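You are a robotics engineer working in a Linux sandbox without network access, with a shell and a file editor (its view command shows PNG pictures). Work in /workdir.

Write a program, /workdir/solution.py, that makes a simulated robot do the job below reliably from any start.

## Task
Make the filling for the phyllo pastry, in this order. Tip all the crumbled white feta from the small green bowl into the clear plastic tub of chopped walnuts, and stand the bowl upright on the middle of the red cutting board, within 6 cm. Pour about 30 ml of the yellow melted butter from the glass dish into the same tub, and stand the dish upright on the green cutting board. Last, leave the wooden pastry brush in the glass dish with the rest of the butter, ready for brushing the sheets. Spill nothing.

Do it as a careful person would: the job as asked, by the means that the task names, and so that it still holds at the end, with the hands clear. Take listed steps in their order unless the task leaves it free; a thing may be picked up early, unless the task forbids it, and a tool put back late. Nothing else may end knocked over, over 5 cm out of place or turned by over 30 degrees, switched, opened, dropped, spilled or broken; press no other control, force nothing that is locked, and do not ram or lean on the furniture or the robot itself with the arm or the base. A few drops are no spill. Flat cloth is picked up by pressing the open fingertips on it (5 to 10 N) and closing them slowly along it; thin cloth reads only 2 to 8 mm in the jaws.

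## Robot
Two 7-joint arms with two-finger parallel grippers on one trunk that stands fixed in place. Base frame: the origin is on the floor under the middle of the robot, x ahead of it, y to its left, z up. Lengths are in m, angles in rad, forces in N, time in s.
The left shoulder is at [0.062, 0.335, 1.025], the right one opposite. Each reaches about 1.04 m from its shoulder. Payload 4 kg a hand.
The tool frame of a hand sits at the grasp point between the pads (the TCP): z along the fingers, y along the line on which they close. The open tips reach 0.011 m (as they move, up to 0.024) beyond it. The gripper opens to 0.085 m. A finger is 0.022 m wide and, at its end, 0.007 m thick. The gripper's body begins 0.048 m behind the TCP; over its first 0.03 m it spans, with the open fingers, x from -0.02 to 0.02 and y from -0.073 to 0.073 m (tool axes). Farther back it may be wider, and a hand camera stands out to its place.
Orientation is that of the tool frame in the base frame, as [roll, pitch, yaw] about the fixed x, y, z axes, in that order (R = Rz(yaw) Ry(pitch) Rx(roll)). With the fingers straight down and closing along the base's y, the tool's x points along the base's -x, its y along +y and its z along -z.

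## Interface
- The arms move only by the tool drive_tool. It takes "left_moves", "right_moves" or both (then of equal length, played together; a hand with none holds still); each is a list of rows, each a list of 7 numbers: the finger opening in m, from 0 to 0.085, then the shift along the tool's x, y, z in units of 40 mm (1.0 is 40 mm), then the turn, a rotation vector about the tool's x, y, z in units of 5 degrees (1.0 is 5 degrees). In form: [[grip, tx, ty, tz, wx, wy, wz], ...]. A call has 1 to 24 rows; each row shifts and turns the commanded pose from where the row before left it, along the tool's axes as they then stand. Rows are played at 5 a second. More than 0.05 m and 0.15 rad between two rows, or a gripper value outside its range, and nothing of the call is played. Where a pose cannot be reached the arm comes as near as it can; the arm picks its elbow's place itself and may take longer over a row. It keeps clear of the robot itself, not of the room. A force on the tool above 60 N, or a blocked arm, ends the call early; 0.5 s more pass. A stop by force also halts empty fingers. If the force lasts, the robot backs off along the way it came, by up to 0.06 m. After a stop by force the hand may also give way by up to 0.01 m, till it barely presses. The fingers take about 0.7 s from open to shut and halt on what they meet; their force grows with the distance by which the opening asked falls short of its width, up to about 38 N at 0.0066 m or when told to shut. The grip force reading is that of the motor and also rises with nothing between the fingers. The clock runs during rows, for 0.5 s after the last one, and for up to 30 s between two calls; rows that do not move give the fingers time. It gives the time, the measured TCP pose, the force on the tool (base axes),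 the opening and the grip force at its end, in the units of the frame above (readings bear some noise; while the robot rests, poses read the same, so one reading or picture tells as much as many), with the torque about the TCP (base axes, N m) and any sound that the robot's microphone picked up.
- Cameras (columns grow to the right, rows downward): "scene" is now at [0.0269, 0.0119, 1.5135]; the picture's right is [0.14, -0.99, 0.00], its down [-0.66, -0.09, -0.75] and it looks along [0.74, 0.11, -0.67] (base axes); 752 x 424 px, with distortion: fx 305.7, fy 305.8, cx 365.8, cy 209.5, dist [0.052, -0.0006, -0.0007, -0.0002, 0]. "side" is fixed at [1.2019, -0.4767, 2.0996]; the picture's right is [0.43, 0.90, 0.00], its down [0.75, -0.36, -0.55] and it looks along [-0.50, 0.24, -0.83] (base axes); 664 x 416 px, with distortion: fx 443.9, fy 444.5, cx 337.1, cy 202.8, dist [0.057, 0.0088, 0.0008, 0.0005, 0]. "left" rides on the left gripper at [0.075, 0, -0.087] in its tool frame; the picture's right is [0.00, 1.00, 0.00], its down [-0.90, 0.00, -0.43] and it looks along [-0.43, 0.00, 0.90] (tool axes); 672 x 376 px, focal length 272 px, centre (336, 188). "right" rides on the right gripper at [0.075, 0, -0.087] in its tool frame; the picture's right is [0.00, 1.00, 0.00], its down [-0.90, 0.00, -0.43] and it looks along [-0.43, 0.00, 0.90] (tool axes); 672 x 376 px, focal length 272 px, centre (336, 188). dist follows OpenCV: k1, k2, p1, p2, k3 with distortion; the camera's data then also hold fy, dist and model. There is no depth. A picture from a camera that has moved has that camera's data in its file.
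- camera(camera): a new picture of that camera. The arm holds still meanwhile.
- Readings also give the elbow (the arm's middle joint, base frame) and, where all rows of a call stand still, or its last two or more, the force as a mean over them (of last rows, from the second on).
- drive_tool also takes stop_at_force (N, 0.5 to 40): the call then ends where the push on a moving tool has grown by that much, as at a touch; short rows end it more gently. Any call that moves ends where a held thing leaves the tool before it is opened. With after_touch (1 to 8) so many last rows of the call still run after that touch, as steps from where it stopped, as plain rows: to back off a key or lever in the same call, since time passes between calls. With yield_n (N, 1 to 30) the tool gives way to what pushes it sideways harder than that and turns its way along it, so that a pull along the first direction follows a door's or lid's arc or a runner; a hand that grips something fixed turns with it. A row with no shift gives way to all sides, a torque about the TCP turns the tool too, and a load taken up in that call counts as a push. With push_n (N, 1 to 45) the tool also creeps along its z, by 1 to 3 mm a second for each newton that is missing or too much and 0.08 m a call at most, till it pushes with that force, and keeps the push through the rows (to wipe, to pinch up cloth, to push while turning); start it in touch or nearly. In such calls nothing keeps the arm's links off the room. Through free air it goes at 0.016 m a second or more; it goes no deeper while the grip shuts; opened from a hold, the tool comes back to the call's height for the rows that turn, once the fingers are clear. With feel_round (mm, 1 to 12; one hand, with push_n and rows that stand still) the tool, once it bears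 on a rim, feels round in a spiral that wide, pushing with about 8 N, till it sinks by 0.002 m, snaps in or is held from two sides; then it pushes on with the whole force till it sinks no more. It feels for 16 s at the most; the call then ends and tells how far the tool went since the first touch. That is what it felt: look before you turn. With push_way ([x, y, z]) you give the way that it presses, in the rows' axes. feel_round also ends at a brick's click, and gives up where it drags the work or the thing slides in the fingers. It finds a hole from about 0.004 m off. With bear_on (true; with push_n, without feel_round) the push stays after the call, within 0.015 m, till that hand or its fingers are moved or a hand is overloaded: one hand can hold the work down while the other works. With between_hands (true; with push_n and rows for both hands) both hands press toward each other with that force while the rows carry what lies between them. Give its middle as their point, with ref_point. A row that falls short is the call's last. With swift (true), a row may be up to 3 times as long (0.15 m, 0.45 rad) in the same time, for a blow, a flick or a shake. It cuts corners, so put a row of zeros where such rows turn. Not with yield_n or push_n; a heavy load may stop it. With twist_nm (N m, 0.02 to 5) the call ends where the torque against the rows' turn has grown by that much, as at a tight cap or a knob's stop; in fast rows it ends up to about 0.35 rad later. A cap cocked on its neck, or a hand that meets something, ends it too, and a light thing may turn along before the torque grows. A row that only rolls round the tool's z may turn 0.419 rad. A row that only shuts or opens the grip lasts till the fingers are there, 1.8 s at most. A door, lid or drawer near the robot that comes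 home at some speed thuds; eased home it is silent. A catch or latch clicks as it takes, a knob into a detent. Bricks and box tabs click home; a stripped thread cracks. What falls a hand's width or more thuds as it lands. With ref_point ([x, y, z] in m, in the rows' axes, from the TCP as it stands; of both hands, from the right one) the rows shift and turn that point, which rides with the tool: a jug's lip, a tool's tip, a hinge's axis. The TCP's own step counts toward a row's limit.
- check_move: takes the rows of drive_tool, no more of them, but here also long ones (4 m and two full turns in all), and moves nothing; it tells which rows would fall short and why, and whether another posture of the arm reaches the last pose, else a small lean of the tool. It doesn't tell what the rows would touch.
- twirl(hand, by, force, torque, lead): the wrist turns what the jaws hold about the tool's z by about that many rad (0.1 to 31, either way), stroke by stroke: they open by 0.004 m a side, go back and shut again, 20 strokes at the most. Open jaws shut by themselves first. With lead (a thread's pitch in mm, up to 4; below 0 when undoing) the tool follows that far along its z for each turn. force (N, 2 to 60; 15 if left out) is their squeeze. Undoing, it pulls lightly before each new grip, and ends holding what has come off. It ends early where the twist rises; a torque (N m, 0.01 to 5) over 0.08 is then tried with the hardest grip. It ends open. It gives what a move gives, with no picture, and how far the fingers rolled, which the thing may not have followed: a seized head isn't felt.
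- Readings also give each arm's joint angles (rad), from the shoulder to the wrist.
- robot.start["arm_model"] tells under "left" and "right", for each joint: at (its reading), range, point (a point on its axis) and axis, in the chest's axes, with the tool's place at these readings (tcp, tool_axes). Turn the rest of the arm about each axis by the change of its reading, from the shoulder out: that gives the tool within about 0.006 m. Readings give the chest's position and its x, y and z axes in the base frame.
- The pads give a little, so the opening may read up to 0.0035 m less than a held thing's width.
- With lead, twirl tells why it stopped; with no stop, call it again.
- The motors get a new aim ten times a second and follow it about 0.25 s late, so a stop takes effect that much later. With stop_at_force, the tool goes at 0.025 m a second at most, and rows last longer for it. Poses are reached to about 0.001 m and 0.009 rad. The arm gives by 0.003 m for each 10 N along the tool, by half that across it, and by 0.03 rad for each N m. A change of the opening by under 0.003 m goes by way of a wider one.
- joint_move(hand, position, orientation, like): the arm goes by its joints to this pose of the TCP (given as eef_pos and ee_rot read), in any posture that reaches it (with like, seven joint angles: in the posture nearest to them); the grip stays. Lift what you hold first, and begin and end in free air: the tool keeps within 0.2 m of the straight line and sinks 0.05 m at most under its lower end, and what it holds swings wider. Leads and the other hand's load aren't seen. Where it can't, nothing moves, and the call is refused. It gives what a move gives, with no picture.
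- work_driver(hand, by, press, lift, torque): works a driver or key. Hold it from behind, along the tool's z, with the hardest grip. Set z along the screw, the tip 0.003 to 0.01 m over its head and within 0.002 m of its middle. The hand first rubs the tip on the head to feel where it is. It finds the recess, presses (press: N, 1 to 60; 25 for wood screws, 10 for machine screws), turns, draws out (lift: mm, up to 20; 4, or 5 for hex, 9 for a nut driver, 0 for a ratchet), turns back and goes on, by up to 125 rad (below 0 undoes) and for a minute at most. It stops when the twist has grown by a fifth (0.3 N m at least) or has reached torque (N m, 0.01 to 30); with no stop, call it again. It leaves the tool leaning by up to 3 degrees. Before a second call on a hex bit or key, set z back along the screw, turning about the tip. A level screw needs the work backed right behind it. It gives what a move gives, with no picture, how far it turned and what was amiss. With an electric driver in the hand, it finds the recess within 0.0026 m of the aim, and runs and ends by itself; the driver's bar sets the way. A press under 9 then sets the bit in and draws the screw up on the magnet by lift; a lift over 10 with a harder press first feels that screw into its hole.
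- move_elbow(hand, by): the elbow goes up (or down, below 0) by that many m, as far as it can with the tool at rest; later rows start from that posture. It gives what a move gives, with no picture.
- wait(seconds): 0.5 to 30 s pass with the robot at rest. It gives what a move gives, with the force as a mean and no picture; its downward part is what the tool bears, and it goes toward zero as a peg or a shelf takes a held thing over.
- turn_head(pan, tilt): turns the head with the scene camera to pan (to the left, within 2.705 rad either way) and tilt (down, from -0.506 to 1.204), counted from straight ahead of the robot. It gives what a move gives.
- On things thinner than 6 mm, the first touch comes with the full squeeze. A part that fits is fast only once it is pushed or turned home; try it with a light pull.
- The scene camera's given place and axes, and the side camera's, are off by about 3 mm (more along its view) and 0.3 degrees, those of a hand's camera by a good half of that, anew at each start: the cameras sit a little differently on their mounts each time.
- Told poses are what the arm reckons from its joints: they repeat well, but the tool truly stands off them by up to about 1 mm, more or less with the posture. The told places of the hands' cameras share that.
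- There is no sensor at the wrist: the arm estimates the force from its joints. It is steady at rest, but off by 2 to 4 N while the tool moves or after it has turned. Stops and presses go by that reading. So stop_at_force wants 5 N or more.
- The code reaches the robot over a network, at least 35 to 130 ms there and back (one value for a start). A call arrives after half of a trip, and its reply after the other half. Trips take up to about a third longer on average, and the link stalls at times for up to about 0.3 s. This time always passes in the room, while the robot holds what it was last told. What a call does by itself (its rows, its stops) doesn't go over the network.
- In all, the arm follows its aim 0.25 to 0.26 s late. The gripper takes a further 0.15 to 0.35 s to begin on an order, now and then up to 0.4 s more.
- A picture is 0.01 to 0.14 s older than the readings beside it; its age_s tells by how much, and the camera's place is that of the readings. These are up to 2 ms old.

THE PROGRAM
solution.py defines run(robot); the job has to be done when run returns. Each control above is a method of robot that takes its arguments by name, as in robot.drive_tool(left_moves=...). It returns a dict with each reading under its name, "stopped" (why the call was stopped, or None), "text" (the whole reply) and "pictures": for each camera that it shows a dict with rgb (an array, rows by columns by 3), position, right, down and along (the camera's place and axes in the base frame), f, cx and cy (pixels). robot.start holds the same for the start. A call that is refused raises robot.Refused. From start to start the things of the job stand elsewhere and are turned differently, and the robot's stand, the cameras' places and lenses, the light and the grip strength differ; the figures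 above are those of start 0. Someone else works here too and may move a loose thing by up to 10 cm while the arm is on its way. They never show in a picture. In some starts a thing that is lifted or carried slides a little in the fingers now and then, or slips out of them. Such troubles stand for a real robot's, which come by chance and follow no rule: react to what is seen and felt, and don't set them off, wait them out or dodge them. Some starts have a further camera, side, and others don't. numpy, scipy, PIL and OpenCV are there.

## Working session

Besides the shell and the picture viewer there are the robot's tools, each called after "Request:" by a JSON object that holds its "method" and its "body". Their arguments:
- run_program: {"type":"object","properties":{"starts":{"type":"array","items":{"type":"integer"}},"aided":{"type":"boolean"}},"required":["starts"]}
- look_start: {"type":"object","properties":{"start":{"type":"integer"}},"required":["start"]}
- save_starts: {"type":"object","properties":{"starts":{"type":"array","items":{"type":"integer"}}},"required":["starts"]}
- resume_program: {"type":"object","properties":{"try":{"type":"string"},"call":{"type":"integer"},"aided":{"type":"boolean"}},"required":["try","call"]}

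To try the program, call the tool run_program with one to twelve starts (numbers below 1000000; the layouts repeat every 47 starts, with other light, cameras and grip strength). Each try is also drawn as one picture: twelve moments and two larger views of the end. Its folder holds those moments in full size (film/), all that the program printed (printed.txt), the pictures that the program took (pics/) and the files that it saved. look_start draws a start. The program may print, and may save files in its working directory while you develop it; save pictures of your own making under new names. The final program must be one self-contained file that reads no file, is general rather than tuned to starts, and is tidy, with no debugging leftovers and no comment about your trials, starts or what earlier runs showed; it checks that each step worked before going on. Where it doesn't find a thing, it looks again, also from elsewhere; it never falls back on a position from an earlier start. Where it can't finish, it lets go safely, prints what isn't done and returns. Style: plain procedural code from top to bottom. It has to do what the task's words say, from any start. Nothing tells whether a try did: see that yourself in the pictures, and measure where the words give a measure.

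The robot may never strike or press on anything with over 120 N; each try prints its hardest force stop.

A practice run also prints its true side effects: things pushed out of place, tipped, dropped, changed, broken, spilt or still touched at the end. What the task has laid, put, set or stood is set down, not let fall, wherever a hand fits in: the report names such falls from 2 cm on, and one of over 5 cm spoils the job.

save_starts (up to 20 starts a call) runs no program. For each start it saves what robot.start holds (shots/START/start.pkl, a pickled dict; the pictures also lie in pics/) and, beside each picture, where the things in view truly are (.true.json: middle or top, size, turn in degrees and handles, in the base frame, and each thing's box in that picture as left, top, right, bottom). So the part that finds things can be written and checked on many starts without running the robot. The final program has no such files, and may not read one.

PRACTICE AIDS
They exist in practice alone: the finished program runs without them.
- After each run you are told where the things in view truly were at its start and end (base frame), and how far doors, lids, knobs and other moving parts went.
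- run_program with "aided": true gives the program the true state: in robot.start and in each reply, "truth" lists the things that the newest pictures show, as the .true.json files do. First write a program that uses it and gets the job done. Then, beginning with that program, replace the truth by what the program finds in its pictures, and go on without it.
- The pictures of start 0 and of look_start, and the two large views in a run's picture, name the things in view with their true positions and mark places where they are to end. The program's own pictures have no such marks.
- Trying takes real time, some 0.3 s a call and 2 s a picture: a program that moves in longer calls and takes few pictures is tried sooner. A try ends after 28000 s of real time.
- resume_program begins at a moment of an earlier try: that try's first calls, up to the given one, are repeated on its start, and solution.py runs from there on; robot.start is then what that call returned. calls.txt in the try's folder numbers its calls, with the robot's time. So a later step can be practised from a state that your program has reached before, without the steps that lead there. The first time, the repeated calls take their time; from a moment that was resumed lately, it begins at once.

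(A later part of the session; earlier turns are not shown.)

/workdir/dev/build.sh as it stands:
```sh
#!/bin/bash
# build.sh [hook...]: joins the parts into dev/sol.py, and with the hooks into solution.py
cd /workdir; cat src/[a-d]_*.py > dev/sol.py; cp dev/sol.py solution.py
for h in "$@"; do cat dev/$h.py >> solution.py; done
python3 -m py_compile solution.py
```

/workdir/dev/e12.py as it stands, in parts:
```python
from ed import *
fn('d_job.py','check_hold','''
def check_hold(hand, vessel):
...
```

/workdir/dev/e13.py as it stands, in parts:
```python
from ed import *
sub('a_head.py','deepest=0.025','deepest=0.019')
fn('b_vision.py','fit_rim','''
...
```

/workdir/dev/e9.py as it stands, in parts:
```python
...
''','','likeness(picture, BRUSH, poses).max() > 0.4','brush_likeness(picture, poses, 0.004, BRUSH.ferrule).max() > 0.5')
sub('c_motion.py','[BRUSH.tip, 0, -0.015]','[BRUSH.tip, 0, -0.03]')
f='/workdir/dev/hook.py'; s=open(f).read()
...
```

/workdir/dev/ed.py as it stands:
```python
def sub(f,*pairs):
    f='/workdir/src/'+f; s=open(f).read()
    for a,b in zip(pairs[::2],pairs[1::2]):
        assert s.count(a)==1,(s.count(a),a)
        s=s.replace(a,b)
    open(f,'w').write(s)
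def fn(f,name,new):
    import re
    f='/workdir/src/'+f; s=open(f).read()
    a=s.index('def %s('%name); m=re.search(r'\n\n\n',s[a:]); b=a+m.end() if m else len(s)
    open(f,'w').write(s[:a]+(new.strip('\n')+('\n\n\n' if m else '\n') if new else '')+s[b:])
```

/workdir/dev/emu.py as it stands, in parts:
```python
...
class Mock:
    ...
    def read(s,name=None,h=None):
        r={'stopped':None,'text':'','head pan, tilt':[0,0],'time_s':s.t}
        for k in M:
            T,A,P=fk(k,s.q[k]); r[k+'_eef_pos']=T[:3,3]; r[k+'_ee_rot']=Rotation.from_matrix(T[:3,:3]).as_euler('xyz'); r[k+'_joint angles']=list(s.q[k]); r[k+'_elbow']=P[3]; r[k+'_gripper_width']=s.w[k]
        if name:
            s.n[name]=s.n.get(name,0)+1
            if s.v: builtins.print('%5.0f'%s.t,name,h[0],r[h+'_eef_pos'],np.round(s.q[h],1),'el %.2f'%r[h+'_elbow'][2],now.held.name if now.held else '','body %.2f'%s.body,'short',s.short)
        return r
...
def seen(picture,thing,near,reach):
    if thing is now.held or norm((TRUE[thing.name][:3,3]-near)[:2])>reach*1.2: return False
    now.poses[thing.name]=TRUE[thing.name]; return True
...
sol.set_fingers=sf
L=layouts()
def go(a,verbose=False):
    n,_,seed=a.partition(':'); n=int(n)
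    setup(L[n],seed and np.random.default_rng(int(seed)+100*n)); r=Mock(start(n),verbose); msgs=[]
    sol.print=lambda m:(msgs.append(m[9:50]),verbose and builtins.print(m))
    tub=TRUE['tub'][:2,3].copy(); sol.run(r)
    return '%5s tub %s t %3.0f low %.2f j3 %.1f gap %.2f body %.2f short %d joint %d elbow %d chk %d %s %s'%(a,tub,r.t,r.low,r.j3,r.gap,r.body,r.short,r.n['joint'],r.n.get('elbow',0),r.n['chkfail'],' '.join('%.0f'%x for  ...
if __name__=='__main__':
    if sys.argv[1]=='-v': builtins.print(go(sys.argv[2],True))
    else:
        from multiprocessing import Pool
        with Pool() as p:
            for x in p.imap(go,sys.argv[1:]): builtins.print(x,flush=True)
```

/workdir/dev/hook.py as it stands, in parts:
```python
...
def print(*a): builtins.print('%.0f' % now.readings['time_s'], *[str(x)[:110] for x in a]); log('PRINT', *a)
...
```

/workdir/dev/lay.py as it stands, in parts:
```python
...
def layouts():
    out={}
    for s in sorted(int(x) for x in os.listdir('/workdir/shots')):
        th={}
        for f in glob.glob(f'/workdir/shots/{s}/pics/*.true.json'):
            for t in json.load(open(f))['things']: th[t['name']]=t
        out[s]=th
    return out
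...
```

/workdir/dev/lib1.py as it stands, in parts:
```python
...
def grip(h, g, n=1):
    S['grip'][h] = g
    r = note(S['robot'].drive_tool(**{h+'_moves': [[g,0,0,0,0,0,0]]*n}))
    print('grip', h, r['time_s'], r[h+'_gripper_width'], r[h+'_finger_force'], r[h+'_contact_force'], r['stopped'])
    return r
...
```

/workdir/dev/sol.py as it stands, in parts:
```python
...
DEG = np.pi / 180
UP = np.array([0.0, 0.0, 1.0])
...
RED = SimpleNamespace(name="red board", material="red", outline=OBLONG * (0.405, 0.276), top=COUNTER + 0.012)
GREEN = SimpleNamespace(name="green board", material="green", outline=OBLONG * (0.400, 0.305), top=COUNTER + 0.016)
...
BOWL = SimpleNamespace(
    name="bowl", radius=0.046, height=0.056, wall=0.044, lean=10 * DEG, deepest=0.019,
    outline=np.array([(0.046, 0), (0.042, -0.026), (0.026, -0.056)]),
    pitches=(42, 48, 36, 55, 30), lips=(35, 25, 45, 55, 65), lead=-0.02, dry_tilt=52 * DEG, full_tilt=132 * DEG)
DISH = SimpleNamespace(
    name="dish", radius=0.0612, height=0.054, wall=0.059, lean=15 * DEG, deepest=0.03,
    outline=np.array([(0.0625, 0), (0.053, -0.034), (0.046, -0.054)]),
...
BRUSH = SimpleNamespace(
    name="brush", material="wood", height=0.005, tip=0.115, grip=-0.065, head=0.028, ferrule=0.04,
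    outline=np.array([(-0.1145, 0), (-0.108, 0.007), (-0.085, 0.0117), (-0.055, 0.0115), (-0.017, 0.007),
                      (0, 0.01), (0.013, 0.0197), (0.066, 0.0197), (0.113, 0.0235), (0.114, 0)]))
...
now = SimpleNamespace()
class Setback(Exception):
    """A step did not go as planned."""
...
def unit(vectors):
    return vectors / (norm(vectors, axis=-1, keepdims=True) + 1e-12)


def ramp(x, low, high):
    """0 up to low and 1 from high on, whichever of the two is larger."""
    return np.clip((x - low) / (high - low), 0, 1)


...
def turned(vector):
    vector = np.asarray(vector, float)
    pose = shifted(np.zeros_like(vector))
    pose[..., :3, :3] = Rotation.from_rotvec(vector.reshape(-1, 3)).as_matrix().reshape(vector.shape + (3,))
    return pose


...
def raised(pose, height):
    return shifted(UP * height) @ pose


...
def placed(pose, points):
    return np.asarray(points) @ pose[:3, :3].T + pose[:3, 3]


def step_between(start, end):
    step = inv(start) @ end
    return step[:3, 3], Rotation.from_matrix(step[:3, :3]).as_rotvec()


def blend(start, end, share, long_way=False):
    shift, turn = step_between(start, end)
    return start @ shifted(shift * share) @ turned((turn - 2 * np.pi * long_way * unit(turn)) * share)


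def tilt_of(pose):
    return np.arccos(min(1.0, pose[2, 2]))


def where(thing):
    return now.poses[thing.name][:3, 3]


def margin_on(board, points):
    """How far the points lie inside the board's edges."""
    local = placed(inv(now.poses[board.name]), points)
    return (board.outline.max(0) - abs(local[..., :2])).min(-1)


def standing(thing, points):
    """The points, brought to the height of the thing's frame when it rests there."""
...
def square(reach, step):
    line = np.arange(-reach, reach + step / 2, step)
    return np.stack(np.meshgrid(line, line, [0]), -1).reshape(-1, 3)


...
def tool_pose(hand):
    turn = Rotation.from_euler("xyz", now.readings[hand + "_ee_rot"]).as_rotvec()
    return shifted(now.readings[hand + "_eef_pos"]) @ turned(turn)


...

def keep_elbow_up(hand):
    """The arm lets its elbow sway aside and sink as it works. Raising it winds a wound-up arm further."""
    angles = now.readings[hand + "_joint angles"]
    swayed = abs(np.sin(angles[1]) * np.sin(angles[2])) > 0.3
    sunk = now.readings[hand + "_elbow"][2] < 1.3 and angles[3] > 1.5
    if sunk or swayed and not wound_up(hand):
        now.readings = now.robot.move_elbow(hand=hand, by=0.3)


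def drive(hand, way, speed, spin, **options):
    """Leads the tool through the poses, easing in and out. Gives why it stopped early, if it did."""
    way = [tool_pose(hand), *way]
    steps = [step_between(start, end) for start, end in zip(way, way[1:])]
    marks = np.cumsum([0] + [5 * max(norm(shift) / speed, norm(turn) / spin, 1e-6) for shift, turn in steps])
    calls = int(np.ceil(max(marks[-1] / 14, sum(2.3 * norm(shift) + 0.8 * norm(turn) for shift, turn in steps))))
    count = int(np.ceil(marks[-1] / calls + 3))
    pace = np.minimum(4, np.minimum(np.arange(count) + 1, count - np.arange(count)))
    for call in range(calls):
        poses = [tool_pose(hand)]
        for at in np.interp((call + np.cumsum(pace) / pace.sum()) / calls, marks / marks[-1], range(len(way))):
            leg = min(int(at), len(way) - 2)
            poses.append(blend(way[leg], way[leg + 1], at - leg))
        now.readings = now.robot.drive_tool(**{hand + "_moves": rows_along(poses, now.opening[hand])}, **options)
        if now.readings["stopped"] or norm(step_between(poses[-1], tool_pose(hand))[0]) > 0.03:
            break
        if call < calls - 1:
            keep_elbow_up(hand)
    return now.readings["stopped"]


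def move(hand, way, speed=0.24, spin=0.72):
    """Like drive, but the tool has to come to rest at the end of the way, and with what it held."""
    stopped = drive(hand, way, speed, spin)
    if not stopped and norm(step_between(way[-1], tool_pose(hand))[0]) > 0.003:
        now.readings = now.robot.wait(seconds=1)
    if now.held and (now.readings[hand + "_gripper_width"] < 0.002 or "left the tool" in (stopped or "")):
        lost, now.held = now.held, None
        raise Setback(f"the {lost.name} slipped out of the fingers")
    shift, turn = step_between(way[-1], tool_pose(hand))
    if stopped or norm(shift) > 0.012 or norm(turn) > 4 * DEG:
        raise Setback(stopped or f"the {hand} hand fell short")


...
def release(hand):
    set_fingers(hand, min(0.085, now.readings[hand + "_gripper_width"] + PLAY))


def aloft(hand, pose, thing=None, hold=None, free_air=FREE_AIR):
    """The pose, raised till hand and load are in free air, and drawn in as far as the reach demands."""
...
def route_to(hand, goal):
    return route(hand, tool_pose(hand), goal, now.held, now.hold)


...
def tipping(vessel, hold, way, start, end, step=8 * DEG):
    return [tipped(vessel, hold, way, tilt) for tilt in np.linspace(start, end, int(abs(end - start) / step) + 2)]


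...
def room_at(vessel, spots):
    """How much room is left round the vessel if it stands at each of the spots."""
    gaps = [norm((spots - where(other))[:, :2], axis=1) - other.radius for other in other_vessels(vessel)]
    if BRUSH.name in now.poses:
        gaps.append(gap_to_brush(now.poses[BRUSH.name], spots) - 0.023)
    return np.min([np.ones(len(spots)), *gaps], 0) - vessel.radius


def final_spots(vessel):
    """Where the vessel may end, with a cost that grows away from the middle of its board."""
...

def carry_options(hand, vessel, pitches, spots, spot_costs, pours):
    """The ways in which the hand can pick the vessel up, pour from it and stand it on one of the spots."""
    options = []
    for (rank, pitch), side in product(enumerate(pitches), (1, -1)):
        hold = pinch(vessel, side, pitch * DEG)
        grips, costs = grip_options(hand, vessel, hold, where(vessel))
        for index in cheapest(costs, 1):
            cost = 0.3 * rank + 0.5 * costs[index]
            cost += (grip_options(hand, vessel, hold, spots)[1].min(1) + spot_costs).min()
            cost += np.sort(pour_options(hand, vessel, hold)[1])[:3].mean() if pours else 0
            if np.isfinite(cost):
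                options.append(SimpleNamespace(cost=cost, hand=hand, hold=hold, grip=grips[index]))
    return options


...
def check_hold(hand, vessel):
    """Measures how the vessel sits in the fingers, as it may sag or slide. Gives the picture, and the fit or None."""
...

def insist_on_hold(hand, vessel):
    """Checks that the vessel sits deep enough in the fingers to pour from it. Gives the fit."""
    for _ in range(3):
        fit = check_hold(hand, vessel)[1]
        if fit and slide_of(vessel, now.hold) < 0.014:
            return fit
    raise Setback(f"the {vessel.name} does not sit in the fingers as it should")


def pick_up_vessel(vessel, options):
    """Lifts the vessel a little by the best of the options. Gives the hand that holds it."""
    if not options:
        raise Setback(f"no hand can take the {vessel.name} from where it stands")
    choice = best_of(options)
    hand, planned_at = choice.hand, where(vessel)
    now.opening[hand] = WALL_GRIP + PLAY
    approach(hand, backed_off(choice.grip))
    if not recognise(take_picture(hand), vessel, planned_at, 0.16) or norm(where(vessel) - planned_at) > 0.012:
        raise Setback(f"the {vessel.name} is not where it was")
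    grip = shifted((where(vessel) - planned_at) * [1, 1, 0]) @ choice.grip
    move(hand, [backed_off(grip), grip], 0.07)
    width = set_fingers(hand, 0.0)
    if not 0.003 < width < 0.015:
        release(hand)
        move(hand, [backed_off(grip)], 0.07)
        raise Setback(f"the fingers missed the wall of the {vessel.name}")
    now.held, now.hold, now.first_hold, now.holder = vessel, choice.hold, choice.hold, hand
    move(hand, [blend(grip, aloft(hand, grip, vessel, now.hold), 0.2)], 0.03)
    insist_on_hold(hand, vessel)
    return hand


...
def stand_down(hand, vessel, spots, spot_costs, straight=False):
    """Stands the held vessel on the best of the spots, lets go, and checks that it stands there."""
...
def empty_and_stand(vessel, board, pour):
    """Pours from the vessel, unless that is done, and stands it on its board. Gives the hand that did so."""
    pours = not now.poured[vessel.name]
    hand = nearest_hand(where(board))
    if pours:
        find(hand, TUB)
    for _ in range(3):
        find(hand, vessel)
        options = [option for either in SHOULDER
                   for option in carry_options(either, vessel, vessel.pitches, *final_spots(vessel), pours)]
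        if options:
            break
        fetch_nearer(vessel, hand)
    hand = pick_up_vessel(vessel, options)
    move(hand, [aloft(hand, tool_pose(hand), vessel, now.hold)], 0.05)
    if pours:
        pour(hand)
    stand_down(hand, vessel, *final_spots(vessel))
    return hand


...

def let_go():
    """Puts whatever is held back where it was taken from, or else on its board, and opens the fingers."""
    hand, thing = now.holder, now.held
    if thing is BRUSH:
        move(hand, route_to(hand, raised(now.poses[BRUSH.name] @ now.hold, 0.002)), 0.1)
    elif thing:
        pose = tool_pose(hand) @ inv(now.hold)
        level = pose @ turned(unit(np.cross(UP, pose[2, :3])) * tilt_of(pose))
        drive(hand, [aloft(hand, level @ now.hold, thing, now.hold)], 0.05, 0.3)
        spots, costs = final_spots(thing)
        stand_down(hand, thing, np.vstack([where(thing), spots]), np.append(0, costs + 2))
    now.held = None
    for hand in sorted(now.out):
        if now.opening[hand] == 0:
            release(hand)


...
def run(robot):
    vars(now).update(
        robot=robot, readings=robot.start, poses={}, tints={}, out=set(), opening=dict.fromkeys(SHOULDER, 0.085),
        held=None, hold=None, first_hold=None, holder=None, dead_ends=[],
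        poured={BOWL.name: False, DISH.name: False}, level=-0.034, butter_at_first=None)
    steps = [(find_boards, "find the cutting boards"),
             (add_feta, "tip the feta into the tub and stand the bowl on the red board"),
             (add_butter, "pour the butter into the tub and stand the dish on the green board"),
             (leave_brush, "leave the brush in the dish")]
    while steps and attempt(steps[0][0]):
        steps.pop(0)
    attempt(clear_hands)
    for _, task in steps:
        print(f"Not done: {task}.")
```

```bash
cd /workdir/dev && cat > e1.py <<'E'
from ed import *
sub('a_head.py',
'wall=0.044, lean=10 * DEG, deepest=0.019,','wall=0.044, lean=10 * DEG, deepest=0.019, least_width=0.0058,',
'wall=0.059, lean=15 * DEG, deepest=0.03,','wall=0.059, lean=15 * DEG, deepest=0.03, least_width=0.0061,')
sub('c_motion.py',
'''def drive(hand, way, speed, spin, **options):
''','''def feel_load(hand):
    """Checks the grip. Between flat pads, a curved wall reads thinner as it slides toward their tips."""
    width = now.readings[hand + "_gripper_width"]
    if width < 0.002 or "left the tool" in (now.readings["stopped"] or ""):
        lost, now.held = now.held, None
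        raise Setback(f"the {lost.name} slipped out of the fingers")
    if now.needs_firm_grip and width < now.held.least_width:
        raise Setback(f"the {now.held.name} has slid in the fingers")


def drive(hand, way, speed, spin, **options):
''',
'''        if now.readings["stopped"] or norm(step_between(poses[-1]''','''        if now.held:
            feel_load(hand)
        if now.readings["stopped"] or norm(step_between(poses[-1]''',
'''    if now.held and (now.readings[hand + "_gripper_width"] < 0.002 or "left the tool" in (stopped or "")):
        lost, now.held = now.held, None
        raise Setback(f"the {lost.name} slipped out of the fingers")
''','',
'come to rest at the end of the way, and with what it held.','come to rest at the end of the way.')
fn('d_job.py','insist_on_hold','''
def insist_on_hold(hand, vessel):
    """Like check_hold, but the vessel has to be seen. Gives the fit."""
    for _ in range(3):
        fit = check_hold(hand, vessel)[1]
        if fit:
            return fit
    raise Setback(f"the {vessel.name} does not sit in the fingers as it should")
''')
sub('d_job.py',
'''    move(hand, [blend(grip, aloft(hand, grip, vessel, now.hold), 0.2)], 0.03)
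''','''    drive(hand, [blend(grip, aloft(hand, grip, vessel, now.hold), 0.2)], 0.03, 0.2)
''',
'''    keep_elbow_up(hand)
    move(hand, tipping(BOWL, now.hold, way, BOWL.dry_tilt, BOWL.full_tilt), 0.1, 0.2)
''','''    keep_elbow_up(hand)
    now.needs_firm_grip = False
    move(hand, tipping(BOWL, now.hold, way, BOWL.dry_tilt, BOWL.full_tilt), 0.1, 0.2)
''',
'''    move(hand, [aloft(hand, tool_pose(hand), vessel, now.hold)], 0.05)
    if pours:
        pour(hand)
''','''    now.needs_firm_grip = True
    move(hand, [aloft(hand, tool_pose(hand), vessel, now.hold)], 0.05)
    if pours:
        pour(hand)
    now.needs_firm_grip = False
''',
'held=None, hold=None, first_hold=None, holder=None, dead_ends=[],','held=None, hold=None, first_hold=None, holder=None, needs_firm_grip=False, dead_ends=[],',
'''def carry_options(''','''def interim_spots(vessel, near):
    """Where the vessel may stand for a while, with a cost that grows with the way, and is high where it is to end."""
    offsets = square(0.135, 0.045) * [1, 0.55, 0]
    spots = standing(vessel, np.vstack([where(vessel)] + [placed(now.poses[b.name], offsets) for b in (RED, GREEN)]))
    at_end = norm((spots - where(RED))[:, :2], axis=1) < 0.08 if vessel is BOWL else margin_on(GREEN, spots) > 0
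    room = room_at(vessel, spots)
    return spots, np.where(room > 0.01, 5 * norm(spots - near, axis=1) + 2 * at_end + ramp(room, 0.04, 0.01), np.inf)


def carry_options(''')
fn('d_job.py','let_go','''
def let_go():
    """Sets down whatever is held, the brush where it lay and a vessel on a free spot nearby, and opens the fingers."""
    hand, thing, now.needs_firm_grip = now.holder, now.held, False
    if thing is BRUSH:
        move(hand, route_to(hand, raised(now.poses[BRUSH.name] @ now.hold, 0.002)), 0.1)
    elif thing:
        pose = tool_pose(hand) @ inv(now.hold)
        level = pose @ turned(unit(np.cross(UP, pose[2, :3])) * tilt_of(pose))
        drive(hand, [aloft(hand, level @ now.hold, thing, now.hold)], 0.05, 0.3)
        stand_down(hand, thing, *(final_spots(thing) if now.poured[thing.name] else interim_spots(thing, pose[:3, 3])))
    now.held = None
    for hand in sorted(now.out):
        if now.opening[hand] == 0:
            release(hand)
''')
E
python3 e1.py; ./build.sh; awk 'length>120{print FILENAME": "FNR}' sol.py
cat > fake.py <<'E'

# ---- development hook: pretends a slide once for each vessel
_feel = feel_load; _CNT = {}
def feel_load(hand):
    _feel(hand)
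    if now.needs_firm_grip:
        n = now.held.name
        _CNT.setdefault(n, 2 + int(now.readings['time_s'] * 997) % (6 if n == 'bowl' else 12))
        _CNT[n] -= 1
        if _CNT[n] == 0: raise Setback('FAKE slide of the ' + n)
E
python3 - <<'E'
s=open('emu.py').read()
if 'FAKE' not in s:
    s=s.replace("L=layouts()\n","""L=layouts()
_feel=sol.feel_load; CNT={}
def feel(hand):
    _feel(hand)
    if os.environ.get('FAKE') and now.needs_firm_grip:
        n=now.held.name; CNT.setdefault(n,2+int(now.readings['time_s']*997+int(os.environ['FAKE']))%(6 if n=='bowl' else 8)); CNT[n]-=1
        if CNT[n]==0: raise Setback('F%.0f'%now.readings['time_s'])
sol.feel_load=feel
_lg=sol.let_go
def lg():
    v=now.held; t=now.readings['time_s']; _lg()
    if v: sol.print('Setback: %s %.0fs'%('R' if margin_on(RED,where(v))>0 else 'G' if margin_on(GREEN,where(v))>0 else 'O',now.readings['time_s']-t))
sol.let_go=lg
""").replace("msgs=[]\n","msgs=[]; CNT.clear()\n")
    open('emu.py','w').write(s)
E
export OMP_NUM_THREADS=1; FAKE=1 python3 emu.py $(seq 0 34) | cut -c1-200
```

```text
    0 tub [0.6  0.05] t 333 low 1.17 j3 1.2 gap 0.09 body 0.30 short 0 joint 2 elbow 13 chk 0 0 0 0 0 0 0 ['F72', 'R 13s', 'F224', 'R 13s']
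    1 tub [0.33 0.47] t 311 low 1.34 j3 2.0 gap 0.14 body 0.13 short 0 joint 3 elbow 5 chk 0 0 0 0 0 0 0 ['F62', 'R 11s', 'F193', 'R 15s']
    2 tub [0.55 0.16] t 307 low 1.19 j3 1.5 gap 0.11 body 0.24 short 0 joint 3 elbow 14 chk 0 0 0 0 0 0 0 ['F57', 'R 14s', 'F193', 'R 17s']
    3 tub [0.45 0.2 ] t 244 low 1.27 j3 1.0 gap 0.17 body 0.16 short 0 joint 2 elbow 7 chk 0 0 0 0 0 0 0 ['F55', 'R 14s']
    4 tub [0.5  0.05] t 285 low 1.23 j3 1.3 gap 0.16 body 0.28 short 0 joint 2 elbow 9 chk 0 0 0 0 0 0 0 ['F63', 'R 11s', 'F184', 'R 17s']
    5 tub [0.43 0.38] t 263 low 1.17 j3 1.9 gap 0.10 body 0.15 short 0 joint 2 elbow 8 chk 0 0 0 0 0 0 0 ['F74', 'R 13s']
    6 tub [0.5  0.05] t 316 low 1.26 j3 1.1 gap 0.15 body 0.30 short 0 joint 2 elbow 10 chk 0 0 0 0 0 0 0 ['F69', 'G 17s', 'F218', 'O 15s']
    7 tub [0.46 0.13] t 291 low 1.19 j3 1.1 gap 0.11 body 0.22 short 0 joint 2 elbow 9 chk 0 0 0 0 0 0 0 ['F49', 'G 16s', 'F179', 'R 16s']
    8 tub [0.54 0.11] t 325 low 1.19 j3 1.5 gap 0.11 body 0.26 short 0 joint 3 elbow 17 chk 0 0 0 0 0 0 0 ['F71', 'R 14s', 'F197', 'R 18s']
    9 tub [0.55 0.05] t 298 low 1.18 j3 1.7 gap 0.13 body 0.26 short 0 joint 3 elbow 11 chk 0 0 0 0 0 0 0 ['F61', 'R 13s', 'F182', 'R 16s']
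   10 tub [0.35 0.38] t 347 low 1.23 j3 2.2 gap 0.10 body 0.09 short 0 joint 4 elbow 4 chk 0 0 0 0 0 0 0 ['F81', 'R 13s', 'F223', 'R 15s']
   11 tub [0.51 0.12] t 267 low 1.21 j3 1.3 gap 0.14 body 0.26 short 0 joint 2 elbow 10 chk 0 0 0 0 0 0 0 ['F151', 'R 17s']
   12 tub [0.55 0.1 ] t 297 low 1.26 j3 1.2 gap 0.14 body 0.28 short 0 joint 2 elbow 12 chk 0 0 0 0 0 0 0 ['F69', 'R 13s', 'F200', 'R 14s']
   13 tub [0.51 0.08] t 285 low 1.23 j3 1.0 gap 0.14 body 0.28 short 0 joint 2 elbow 9 chk 0 0 0 0 0 0 0 ['F57', 'R 14s', 'F171', 'R 14s']
   14 tub [0.51 0.13] t 282 low 1.20 j3 1.2 gap 0.11 body 0.28 short 0 joint 2 elbow 12 chk 0 0 0 0 0 0 0 ['F164', 'R 15s']
   15 tub [ 0.46 -0.28] t 279 low 1.23 j3 2.1 gap 0.13 body 0.12 short 0 joint 3 elbow 7 chk 0 0 0 0 0 0 0 ['F155', 'R 13s']
   16 tub [0.45 0.26] t 324 low 1.21 j3 1.2 gap 0.10 body 0.12 short 0 joint 2 elbow 12 chk 0 0 0 0 0 0 0 ['F74', 'R 14s', 'F220', 'R 15s']
   17 tub [0.54 0.27] t 317 low 1.19 j3 1.0 gap 0.15 body 0.25 short 0 joint 2 elbow 10 chk 0 0 0 0 0 0 0 ['F63', 'R 19s', 'F216', 'O 17s']
   18 tub [0.5  0.05] t 239 low 1.26 j3 1.3 gap 0.16 body 0.28 short 0 joint 2 elbow 5 chk 0 0 0 0 0 0 0 ['F57', 'R 11s']
   19 tub [0.55 0.05] t 319 low 1.18 j3 2.0 gap 0.10 body 0.26 short 0 joint 4 elbow 11 chk 0 0 0 0 0 0 0 ['F79', 'R 13s', 'F205', 'R 17s']
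   20 tub [0.52 0.05] t 317 low 1.24 j3 1.3 gap 0.15 body 0.31 short 0 joint 3 elbow 12 chk 0 0 0 0 0 0 0 ['F79', 'G 15s']
   21 tub [0.47 0.08] t 292 low 1.22 j3 1.1 gap 0.14 body 0.23 short 0 joint 2 elbow 8 chk 0 0 0 0 0 0 0 ['F58', 'R 14s', 'F179', 'O 15s']
   22 tub [0.39 0.34] t 360 low 1.20 j3 2.4 gap 0.08 body 0.17 short 0 joint 4 elbow 8 chk 0 0 0 0 0 0 0 ['F87', 'G 12s', 'F243', 'R 14s']
   23 tub [0.45 0.18] t 319 low 1.21 j3 0.9 gap 0.13 body 0.17 short 0 joint 2 elbow 8 chk 0 0 0 0 0 0 0 ['F62', 'G 13s', 'F203', 'G 13s']
   24 tub [0.6  0.05] t 299 low 1.19 j3 0.8 gap 0.13 body 0.31 short 0 joint 2 elbow 11 chk 0 0 0 0 0 0 0 ['F56', 'R 16s', 'F196', 'R 16s']
   25 tub [0.6  0.05] t 267 low 1.27 j3 0.9 gap 0.14 body 0.31 short 0 joint 2 elbow 13 chk 0 0 0 0 0 0 0 ['F71', 'R 15s']
   26 tub [0.45 0.17] t 264 low 1.26 j3 1.4 gap 0.14 body 0.16 short 0 joint 2 elbow 8 chk 0 0 0 0 0 0 0 ['F67', 'G 15s']
   27 tub [0.6  0.05] t 345 low 1.19 j3 1.0 gap 0.12 body 0.31 short 0 joint 2 elbow 12 chk 0 0 0 0 0 0 0 ['F76', 'R 15s', 'F233', 'R 15s']
   28 tub [0.46 0.18] t 322 low 1.19 j3 1.6 gap 0.09 body 0.16 short 0 joint 2 elbow 11 chk 0 0 0 0 0 0 0 ['F71', 'R 14s', 'F201', 'R 17s']
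   29 tub [0.5  0.15] t 321 low 1.17 j3 1.4 gap 0.11 body 0.31 short 0 joint 3 elbow 12 chk 0 0 0 0 0 0 0 ['F81', 'G 16s']
   30 tub [ 0.47 -0.25] t 264 low 1.23 j3 1.0 gap 0.12 body 0.14 short 0 joint 2 elbow 5 chk 0 0 0 0 0 0 0 ['F67', 'R 12s']
   31 tub [0.6 0.1] t 247 low 1.21 j3 1.4 gap 0.13 body 0.31 short 0 joint 2 elbow 10 chk 0 0 0 0 0 0 0 ['F48', 'R 14s']
   32 tub [0.5  0.11] t 312 low 1.20 j3 1.3 gap 0.11 body 0.26 short 0 joint 2 elbow 11 chk 0 0 0 0 0 0 0 ['F66', 'G 17s', 'F194', 'R 18s']
   33 tub [0.55 0.  ] t 337 low 1.19 j3 1.9 gap 0.11 body 0.25 short 0 joint 4 elbow 8 chk 0 0 0 0 0 0 0 ['F101', 'R 16s', 'F223', 'R 12s']
   34 tub [0.5  0.27] t 309 low 1.15 j3 0.8 gap 0.07 body 0.20 short 0 joint 2 elbow 15 chk 0 0 0 0 0 0 0 ['F73', 'G 17s']
```

```bash
cd /workdir/dev && ./build.sh fake hook
```

```text
(no output)
```

Request:
{"method": "run_program", "body": {"starts": [77,53,54,116,117,79,142,109,128,102], "aided": true}}

```text
start 77: the program ran to its end; ended at 369 s after 237 calls; force stops 0; side effects: none; picture: runs/027_start77/film.png
truly, at the start (base frame, m): pinch bowl middle [0.475, -0.891, 0.968], turned 105.0 degrees; deli tub middle [0.469, -0.247, 0.982], turned 62.0 degrees; red cutting board top [0.307, -0.575, 0.952], turned 37.0 degrees; butter dish middle [0.79, -0.695, 0.968], turned -141.0 degrees; green cutting board top [0.861, -0.203, 0.956], turned 45.0 degrees; pastry brush middle [0.371, -0.552, 0.957], turned 136.0 degrees; serving spoon middle [0.179, -0.864, 0.95], turned -62.0 degrees; cutting board middle [0.321, -0.561, 0.946], turned 37.0 degrees
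truly, at the end (base frame, m): pinch bowl middle [0.323, -0.561, 0.98], turned 98.0 degrees; deli tub middle [0.469, -0.247, 0.982], turned 62.0 degrees; red cutting board top [0.307, -0.575, 0.952], turned 37.0 degrees; butter dish middle [0.866, -0.193, 0.984], turned 146.0 degrees; green cutting board top [0.861, -0.203, 0.956], turned 45.0 degrees; pastry brush middle [0.926, -0.175, 1.021], turned -164.0 degrees; cutting board middle [0.321, -0.561, 0.946], turned 37.0 degrees; serving spoon middle [0.179, -0.864, 0.95], turned -62.0 degrees; microwave door middle [-0.048, 0.663, 1.149], turned to 0.0 degrees (shut 0.0, open 100.0)
truly, parts that move: microwave door turns from 0 (shut) to 100 (open) degrees: 0 at the start, 0 to 0 on the way, 0 at the end; rear right hob knob turns from 0 (shut) to 240 (open) degrees: 0 at the start, 0 to 0 on the way, 0 at the end; rear left hob knob turns from 0 (shut) to 240 (open) degrees: 0 at the start, 0 to 0 on the way, 0 at the end; front left hob knob turns from 0 (shut) to 240 (open) degrees: 0 at the start, 0 to 0 on the way, 0 at the end; front right hob knob turns from 0 (shut) to 240 (open) degrees: 0 at the start, 0 to 0 on the way, 0 at the end; kitchen scale tare button slides from 0 (shut) to 2 (open) mm: -0 at the start, -0 to -0 on the way, -0 at the end
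36 Setback: the brush slipped out of the fingers
68 Setback: the bowl has slid in the fingers
192 Setback: FAKE slide of the dish

start 53: the program ran to its end; ended at 422 s after 260 calls; force stops 0; side effects: none; picture: runs/027_start53/film.png
truly, at the start (base frame, m): pinch bowl middle [0.883, -0.369, 0.968], turned 64.0 degrees; deli tub middle [0.502, 0.054, 0.982], turned 90.0 degrees; red cutting board top [0.524, -0.239, 0.952], turned 82.0 degrees; butter dish middle [0.881, 0.041, 0.968], turned 66.0 degrees; green cutting board top [0.653, 0.415, 0.956], turned 90.0 degrees; pastry brush middle [0.571, -0.269, 0.957], turned 120.0 degrees; rear right hob knob middle [0.579, 0.183, 0.956], turned to 0.0 degrees (shut 0.0, open 240.0); cutting board middle [0.653, 0.427, 0.95], turned 91.0 degrees; rear left hob knob middle [0.664, 0.184, 0.956], turned to 0.0 degrees (shut 0.0, open 240.0); serving spoon middle [0.638, -0.534, 0.95], turned -17.0 degrees
truly, at the end (base frame, m): pinch bowl middle [0.533, -0.223, 0.98], turned -36.0 degrees; deli tub middle [0.502, 0.054, 0.982], turned 90.0 degrees; red cutting board top [0.524, -0.239, 0.952], turned 82.0 degrees; butter dish middle [0.662, 0.43, 0.984], turned -15.0 degrees; green cutting board top [0.653, 0.415, 0.956], turned 90.0 degrees; pastry brush middle [0.708, 0.474, 1.021], turned -136.0 degrees; plastic wrapper middle [0.562, 0.795, 0.951], its own corners [[0.668, 0.741, 0.945], [0.693, 0.851, 0.944], [0.452, 0.861, 0.94], [0.44, 0.726, 0.94]], 70% lying open; serving spoon middle [0.638, -0.534, 0.95], turned -17.0 degrees
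truly, parts that move: rear right hob knob turns from 0 (shut) to 240 (open) degrees: 0 at the start, 0 to 0 on the way, 0 at the end; rear left hob knob turns from 0 (shut) to 240 (open) degrees: 0 at the start, 0 to 0 on the way, 0 at the end; cutlery drawer slides from 0 (shut) to 320 (open) mm: 0 at the start, 0 to 0 on the way, 0 at the end; front left hob knob turns from 0 (shut) to 240 (open) degrees: 0 at the start, 0 to 0 on the way, 0 at the end; front right hob knob turns from 0 (shut) to 240 (open) degrees: 0 at the start, 0 to 0 on the way, 0 at the end; kitchen scale tare button slides from 0 (shut) to 2 (open) mm: -0 at the start, -0 to -0 on the way, -0 at the end
85 Setback: FAKE slide of the bowl
266 Setback: FAKE slide of the dish

start 54: the program ran to its end; ended at 393 s after 242 calls; force stops 0; side effects: none; picture: runs/027_start54/film.png
truly, at the start (base frame, m): pinch bowl middle [0.898, -0.244, 0.968], turned 100.0 degrees; deli tub middle [0.46, 0.128, 0.982], turned 71.0 degrees; red cutting board top [0.574, -0.239, 0.952], turned 82.0 degrees; butter dish middle [0.92, -0.046, 0.968], turned -33.0 degrees; green cutting board top [0.703, 0.415, 0.956], turned 90.0 degrees; pastry brush middle [0.636, -0.137, 0.957], turned -49.0 degrees; rear right hob knob middle [0.629, 0.183, 0.956], turned to 0.0 degrees (shut 0.0, open 240.0)
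truly, at the end (base frame, m): pinch bowl middle [0.574, -0.215, 0.98], turned -5.0 degrees; deli tub middle [0.46, 0.128, 0.982], turned 71.0 degrees; red cutting board top [0.574, -0.239, 0.952], turned 82.0 degrees; butter dish middle [0.699, 0.427, 0.984], turned -49.0 degrees; green cutting board top [0.703, 0.415, 0.956], turned 90.0 degrees; pastry brush middle [0.638, 0.41, 1.021], turned 15.0 degrees; plastic wrapper middle [0.612, 0.795, 0.951], its own corners [[0.718, 0.741, 0.945], [0.743, 0.851, 0.944], [0.502, 0.861, 0.94], [0.49, 0.726, 0.94]], 70% lying open; serving spoon middle [0.688, -0.534, 0.95], turned -17.0 degrees
truly, parts that move: rear right hob knob turns from 0 (shut) to 240 (open) degrees: 0 at the start, 0 to 0 on the way, 0 at the end; cutlery drawer slides from 0 (shut) to 320 (open) mm: 0 at the start, 0 to 0 on the way, 0 at the end; rear left hob knob turns from 0 (shut) to 240 (open) degrees: 0 at the start, 0 to 0 on the way, 0 at the end; front left hob knob turns from 0 (shut) to 240 (open) degrees: 0 at the start, 0 to 0 on the way, 0 at the end; front right hob knob turns from 0 (shut) to 240 (open) degrees: 0 at the start, 0 to 0 on the way, 0 at the end
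67 Setback: FAKE slide of the bowl
222 Setback: FAKE slide of the dish

start 116: the program ran to its end; ended at 451 s after 260 calls; force stops 0; side effects: none; picture: runs/027_start116/film.png
truly, at the start (base frame, m): pinch bowl middle [0.933, -0.028, 0.968], turned 84.0 degrees; deli tub middle [0.386, 0.345, 0.982], turned 93.0 degrees; red cutting board top [0.524, -0.039, 0.952], turned 82.0 degrees; butter dish middle [0.885, 0.176, 0.968], turned -3.0 degrees; green cutting board top [0.653, 0.615, 0.956], turned 90.0 degrees; pastry brush middle [0.577, -0.005, 0.957], turned -179.0 degrees; serving spoon middle [0.638, -0.334, 0.95], turned -17.0 degrees; cutlery drawer middle [0.514, -0.42, 0.783], slid to 0.0 (shut 0.0, open 0.32); cutting board middle [0.524, -0.019, 0.946], turned 82.0 degrees
truly, at the end (base frame, m): pinch bowl middle [0.527, -0.018, 0.98], turned 8.0 degrees; deli tub middle [0.386, 0.345, 0.982], turned 93.0 degrees; red cutting board top [0.524, -0.039, 0.952], turned 82.0 degrees; butter dish middle [0.656, 0.626, 0.984], turned -18.0 degrees; green cutting board top [0.653, 0.615, 0.956], turned 90.0 degrees; pastry brush middle [0.688, 0.68, 1.021], turned -120.0 degrees; cutting board middle [0.653, 0.627, 0.95], turned 91.0 degrees
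truly, parts that move: cutlery drawer slides from 0 (shut) to 320 (open) mm: 0 at the start, 0 to 0 on the way, 0 at the end; rear right hob knob turns from 0 (shut) to 240 (open) degrees: 0 at the start, 0 to 0 on the way, 0 at the end; rear left hob knob turns from 0 (shut) to 240 (open) degrees: 0 at the start, 0 to 0 on the way, 0 at the end; front left hob knob turns from 0 (shut) to 240 (open) degrees: 0 at the start, 0 to 0 on the way, 0 at the end; front right hob knob turns from 0 (shut) to 240 (open) degrees: 0 at the start, 0 to 0 on the way, 0 at the end; kitchen scale tare button slides from 0 (shut) to 2 (open) mm: -0 at the start, -0 to -0 on the way, -0 at the end
108 Setback: FAKE slide of the bowl
282 Setback: FAKE slide of the dish

start 117: the program ran to its end; ended at 304 s after 184 calls; force stops 0; side effects: none; picture: runs/027_start117/film.png
truly, at the start (base frame, m): pinch bowl middle [0.954, -0.32, 0.968], turned -89.0 degrees; deli tub middle [0.447, 0.183, 0.982], turned 115.0 degrees; red cutting board top [0.574, -0.289, 0.952], turned 82.0 degrees; butter dish middle [0.969, -0.074, 0.968], turned 11.0 degrees; green cutting board top [0.703, 0.365, 0.956], turned 90.0 degrees; pastry brush middle [0.564, -0.227, 0.957], turned 164.0 degrees; cutting board middle [0.574, -0.269, 0.946], turned 82.0 degrees; rear right hob knob middle [0.629, 0.133, 0.956], turned to 0.0 degrees (shut 0.0, open 240.0)
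truly, at the end (base frame, m): pinch bowl middle [0.577, -0.272, 0.98], turned -134.0 degrees; deli tub middle [0.447, 0.183, 0.982], turned 115.0 degrees; red cutting board top [0.574, -0.289, 0.952], turned 82.0 degrees; butter dish middle [0.676, 0.374, 0.984], turned 41.0 degrees; green cutting board top [0.703, 0.365, 0.956], turned 90.0 degrees; pastry brush middle [0.72, 0.419, 1.021], turned -135.0 degrees; plastic wrapper middle [0.612, 0.746, 0.951], its own corners [[0.718, 0.691, 0.945], [0.742, 0.801, 0.944], [0.502, 0.811, 0.94], [0.489, 0.676, 0.94]], 70% lying open; serving spoon middle [0.688, -0.584, 0.95], turned -17.0 degrees
truly, parts that move: rear right hob knob turns from 0 (shut) to 240 (open) degrees: 0 at the start, 0 to 0 on the way, 0 at the end; cutlery drawer slides from 0 (shut) to 320 (open) mm: 0 at the start, 0 to 0 on the way, 0 at the end; rear left hob knob turns from 0 (shut) to 240 (open) degrees: 0 at the start, 0 to 0 on the way, 0 at the end; front left hob knob turns from 0 (shut) to 240 (open) degrees: 0 at the start, 0 to 0 on the way, 0 at the end; front right hob knob turns from 0 (shut) to 240 (open) degrees: 0 at the start, 0 to 0 on the way, 0 at the end

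start 79: the program ran to its end; ended at 422 s after 272 calls; force stops 0; side effects: none; picture: runs/027_start79/film.png
truly, at the start (base frame, m): pinch bowl middle [0.963, -0.329, 0.968], turned 149.0 degrees; deli tub middle [0.497, 0.106, 0.982], turned 66.0 degrees; red cutting board top [0.624, -0.239, 0.952], turned 82.0 degrees; butter dish middle [0.923, -0.094, 0.968], turned -18.0 degrees; green cutting board top [0.753, 0.415, 0.956], turned 90.0 degrees; pastry brush middle [0.662, -0.32, 0.957], turned -128.0 degrees
truly, at the end (base frame, m): pinch bowl middle [0.617, -0.221, 0.98], turned 114.0 degrees; deli tub middle [0.497, 0.106, 0.982], turned 66.0 degrees; red cutting board top [0.624, -0.239, 0.952], turned 82.0 degrees; butter dish middle [0.752, 0.423, 0.984], turned -24.0 degrees; green cutting board top [0.753, 0.415, 0.956], turned 90.0 degrees; pastry brush middle [0.798, 0.467, 1.021], turned -135.0 degrees; plastic wrapper middle [0.662, 0.795, 0.951], its own corners [[0.768, 0.741, 0.945], [0.793, 0.851, 0.944], [0.552, 0.861, 0.94], [0.54, 0.726, 0.94]], 70% lying open
truly, parts that move: cutlery drawer slides from 0 (shut) to 320 (open) mm: 0 at the start, 0 to 0 on the way, 0 at the end; rear right hob knob turns from 0 (shut) to 240 (open) degrees: 0 at the start, 0 to 0 on the way, 0 at the end; rear left hob knob turns from 0 (shut) to 240 (open) degrees: 0 at the start, 0 to 0 on the way, 0 at the end; front left hob knob turns from 0 (shut) to 240 (open) degrees: 0 at the start, 0 to 0 on the way, 0 at the end; front right hob knob turns from 0 (shut) to 240 (open) degrees: 0 at the start, 0 to 0 on the way, 0 at the end; kitchen scale tare button slides from 0 (shut) to 2 (open) mm: -0 at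 the start, -0 to -0 on the way, -0 at the end
79 Setback: FAKE slide of the bowl
272 Setback: FAKE slide of the dish

start 142: the program ran to its end; ended at 758 s after 458 calls; force stops 0; side effects: none; picture: runs/027_start142/film.png
truly, at the start (base frame, m): pinch bowl middle [0.827, 0.472, 0.968], turned -119.0 degrees; deli tub middle [0.325, 0.467, 0.982], turned 71.0 degrees; red cutting board top [0.646, 0.307, 0.952], turned 127.0 degrees; butter dish middle [0.718, 0.658, 0.968], turned -13.0 degrees; green cutting board top [0.274, 0.861, 0.956], turned 135.0 degrees; pastry brush middle [0.69, 0.315, 0.957], turned 63.0 degrees
truly, at the end (base frame, m): pinch bowl middle [0.638, 0.321, 0.98], turned 151.0 degrees; deli tub middle [0.325, 0.467, 0.982], turned 71.0 degrees; red cutting board top [0.646, 0.307, 0.952], turned 127.0 degrees; butter dish middle [0.278, 0.878, 0.984], turned 87.0 degrees; green cutting board top [0.274, 0.861, 0.956], turned 135.0 degrees; pastry brush middle [0.277, 0.941, 1.021], turned -90.0 degrees; rear right hob knob middle [0.387, 0.645, 0.956], turned to 0.0 degrees (shut 0.0, open 240.0); rear left hob knob middle [0.445, 0.706, 0.956], turned to 0.0 degrees (shut 0.0, open 240.0); front left hob knob middle [0.538, 0.798, 0.956], turned to 0.0 degrees (shut 0.0, open 240.0); cutting board middle [0.266, 0.87, 0.95], turned 136.0 degrees; front right hob knob middle [0.596, 0.853, 0.956], turned to 0.0 degrees (shut 0.0, open 240.0)
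truly, parts that move: rear right hob knob turns from 0 (shut) to 240 (open) degrees: 0 at the start, 0 to 0 on the way, 0 at the end; rear left hob knob turns from 0 (shut) to 240 (open) degrees: 0 at the start, 0 to 0 on the way, 0 at the end; front left hob knob turns from 0 (shut) to 240 (open) degrees: 0 at the start, 0 to 0 on the way, 0 at the end; front right hob knob turns from 0 (shut) to 240 (open) degrees: 0 at the start, 0 to 0 on the way, 0 at the end; cutlery drawer slides from 0 (shut) to 320 (open) mm: 0 at the start, 0 to 0 on the way, 0 at the end
94 Setback: FAKE slide of the bowl
163 Setback: the bowl has slid in the fingers
225 Setback: the bowl has slid in the fingers
270 Setback: the bowl has slid in the fingers
327 Setback: the bowl has slid in the fingers
395 Setback: the bowl has slid in the fingers
574 Setback: FAKE slide of the dish

start 109: the program ran to its end; ended at 365 s after 233 calls; force stops 0; side effects: none; picture: runs/027_start109/film.png
truly, at the start (base frame, m): pinch bowl middle [0.517, -0.824, 0.968], turned 125.0 degrees; deli tub middle [0.455, -0.276, 0.982], turned -44.0 degrees; red cutting board top [0.307, -0.575, 0.952], turned 37.0 degrees; butter dish middle [0.718, -0.76, 0.968], turned 71.0 degrees; green cutting board top [0.861, -0.204, 0.956], turned 45.0 degrees; pastry brush middle [0.326, -0.58, 0.957], turned 100.0 degrees; cutting board middle [0.321, -0.561, 0.946], turned 37.0 degrees
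truly, at the end (base frame, m): pinch bowl middle [0.325, -0.562, 0.98], turned 103.0 degrees; deli tub middle [0.455, -0.276, 0.982], turned -44.0 degrees; red cutting board top [0.307, -0.575, 0.952], turned 37.0 degrees; butter dish middle [0.876, -0.197, 0.984], turned 172.0 degrees; green cutting board top [0.861, -0.204, 0.956], turned 45.0 degrees; pastry brush middle [0.937, -0.214, 1.02], turned 165.0 degrees; cutting board middle [0.321, -0.561, 0.946], turned 37.0 degrees; serving spoon middle [0.179, -0.864, 0.95], turned -62.0 degrees; microwave door middle [-0.048, 0.663, 1.149], turned to 0.0 degrees (shut 0.0, open 100.0)
truly, parts that move: microwave door turns from 0 (shut) to 100 (open) degrees: 0 at the start, 0 to 0 on the way, 0 at the end; rear right hob knob turns from 0 (shut) to 240 (open) degrees: 0 at the start, 0 to 0 on the way, 0 at the end; cutlery drawer slides from 0 (shut) to 320 (open) mm: 0 at the start, 0 to 0 on the way, 0 at the end; rear left hob knob turns from 0 (shut) to 240 (open) degrees: 0 at the start, 0 to 0 on the way, 0 at the end; front left hob knob turns from 0 (shut) to 240 (open) degrees: 0 at the start, 0 to 0 on the way, 0 at the end; front right hob knob turns from 0 (shut) to 240 (open) degrees: 0 at the start, 0 to 0 on the way, 0 at the end
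78 Setback: FAKE slide of the bowl
196 Setback: FAKE slide of the dish

start 128: the program ran to its end; ended at 435 s after 267 calls; force stops 0; side effects: none; picture: runs/027_start128/film.png
truly, at the start (base frame, m): pinch bowl middle [0.964, -0.336, 0.968], turned 63.0 degrees; deli tub middle [0.499, 0.269, 0.982], turned -114.0 degrees; red cutting board top [0.624, -0.189, 0.952], turned 82.0 degrees; butter dish middle [1.014, 0.033, 0.968], turned 33.0 degrees; green cutting board top [0.753, 0.465, 0.956], turned 90.0 degrees; pastry brush middle [0.648, -0.213, 0.957], turned 75.0 degrees
truly, at the end (base frame, m): pinch bowl middle [0.617, -0.17, 0.98], turned -135.0 degrees; deli tub middle [0.499, 0.269, 0.982], turned -114.0 degrees; red cutting board top [0.624, -0.189, 0.952], turned 82.0 degrees; butter dish middle [0.748, 0.467, 0.984], turned 77.0 degrees; green cutting board top [0.753, 0.465, 0.956], turned 90.0 degrees; pastry brush middle [0.802, 0.434, 1.021], turned 150.0 degrees
truly, parts that move: cutlery drawer slides from 0 (shut) to 320 (open) mm: 0 at the start, 0 to 0 on the way, 0 at the end; rear right hob knob turns from 0 (shut) to 240 (open) degrees: 0 at the start, 0 to 0 on the way, 0 at the end; rear left hob knob turns from 0 (shut) to 240 (open) degrees: 0 at the start, 0 to 0 on the way, 0 at the end; front left hob knob turns from 0 (shut) to 240 (open) degrees: 0 at the start, 0 to 0 on the way, 0 at the end; front right hob knob turns from 0 (shut) to 240 (open) degrees: 0 at the start, 0 to 0 on the way, 0 at the end; kitchen scale tare button slides from 0 (shut) to 2 (open) mm: -0 at the start, -0 to -0 on the way, -0 at the end
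89 Setback: FAKE slide of the bowl
278 Setback: FAKE slide of the dish

start 102: the program ran to its end; ended at 400 s after 257 calls; force stops 0; side effects: none; picture: runs/027_start102/film.png
truly, at the start (base frame, m): pinch bowl middle [0.931, -0.372, 0.968], turned 62.0 degrees; deli tub middle [0.543, 0.114, 0.982], turned -116.0 degrees; red cutting board top [0.674, -0.239, 0.952], turned 82.0 degrees; butter dish middle [0.972, 0.019, 0.968], turned -126.0 degrees; green cutting board top [0.803, 0.415, 0.956], turned 90.0 degrees; pastry brush middle [0.74, -0.246, 0.957], turned -100.0 degrees
truly, at the end (base frame, m): pinch bowl middle [0.677, -0.229, 0.98], turned 148.0 degrees; deli tub middle [0.543, 0.114, 0.982], turned -116.0 degrees; red cutting board top [0.674, -0.239, 0.952], turned 82.0 degrees; butter dish middle [0.805, 0.419, 0.984], turned -158.0 degrees; green cutting board top [0.803, 0.415, 0.956], turned 90.0 degrees; pastry brush middle [0.86, 0.388, 1.021], turned 150.0 degrees
truly, parts that move: cutlery drawer slides from 0 (shut) to 320 (open) mm: 0 at the start, 0 to 0 on the way, 0 at the end; rear right hob knob turns from 0 (shut) to 240 (open) degrees: 0 at the start, 0 to 0 on the way, 0 at the end; rear left hob knob turns from 0 (shut) to 240 (open) degrees: 0 at the start, 0 to 0 on the way, 0 at the end; front left hob knob turns from 0 (shut) to 240 (open) degrees: 0 at the start, 0 to 0 on the way, 0 at the end; front right hob knob turns from 0 (shut) to 240 (open) degrees: 0 at the start, 0 to 0 on the way, 0 at the end; kitchen scale tare button slides from 0 (shut) to 2 (open) mm: -0 at the start, -0 to -0 on the way, -0 at the end
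85 Setback: FAKE slide of the bowl
217 Setback: the dish slipped out of the fingers
244 Setback: FAKE slide of the dish
```

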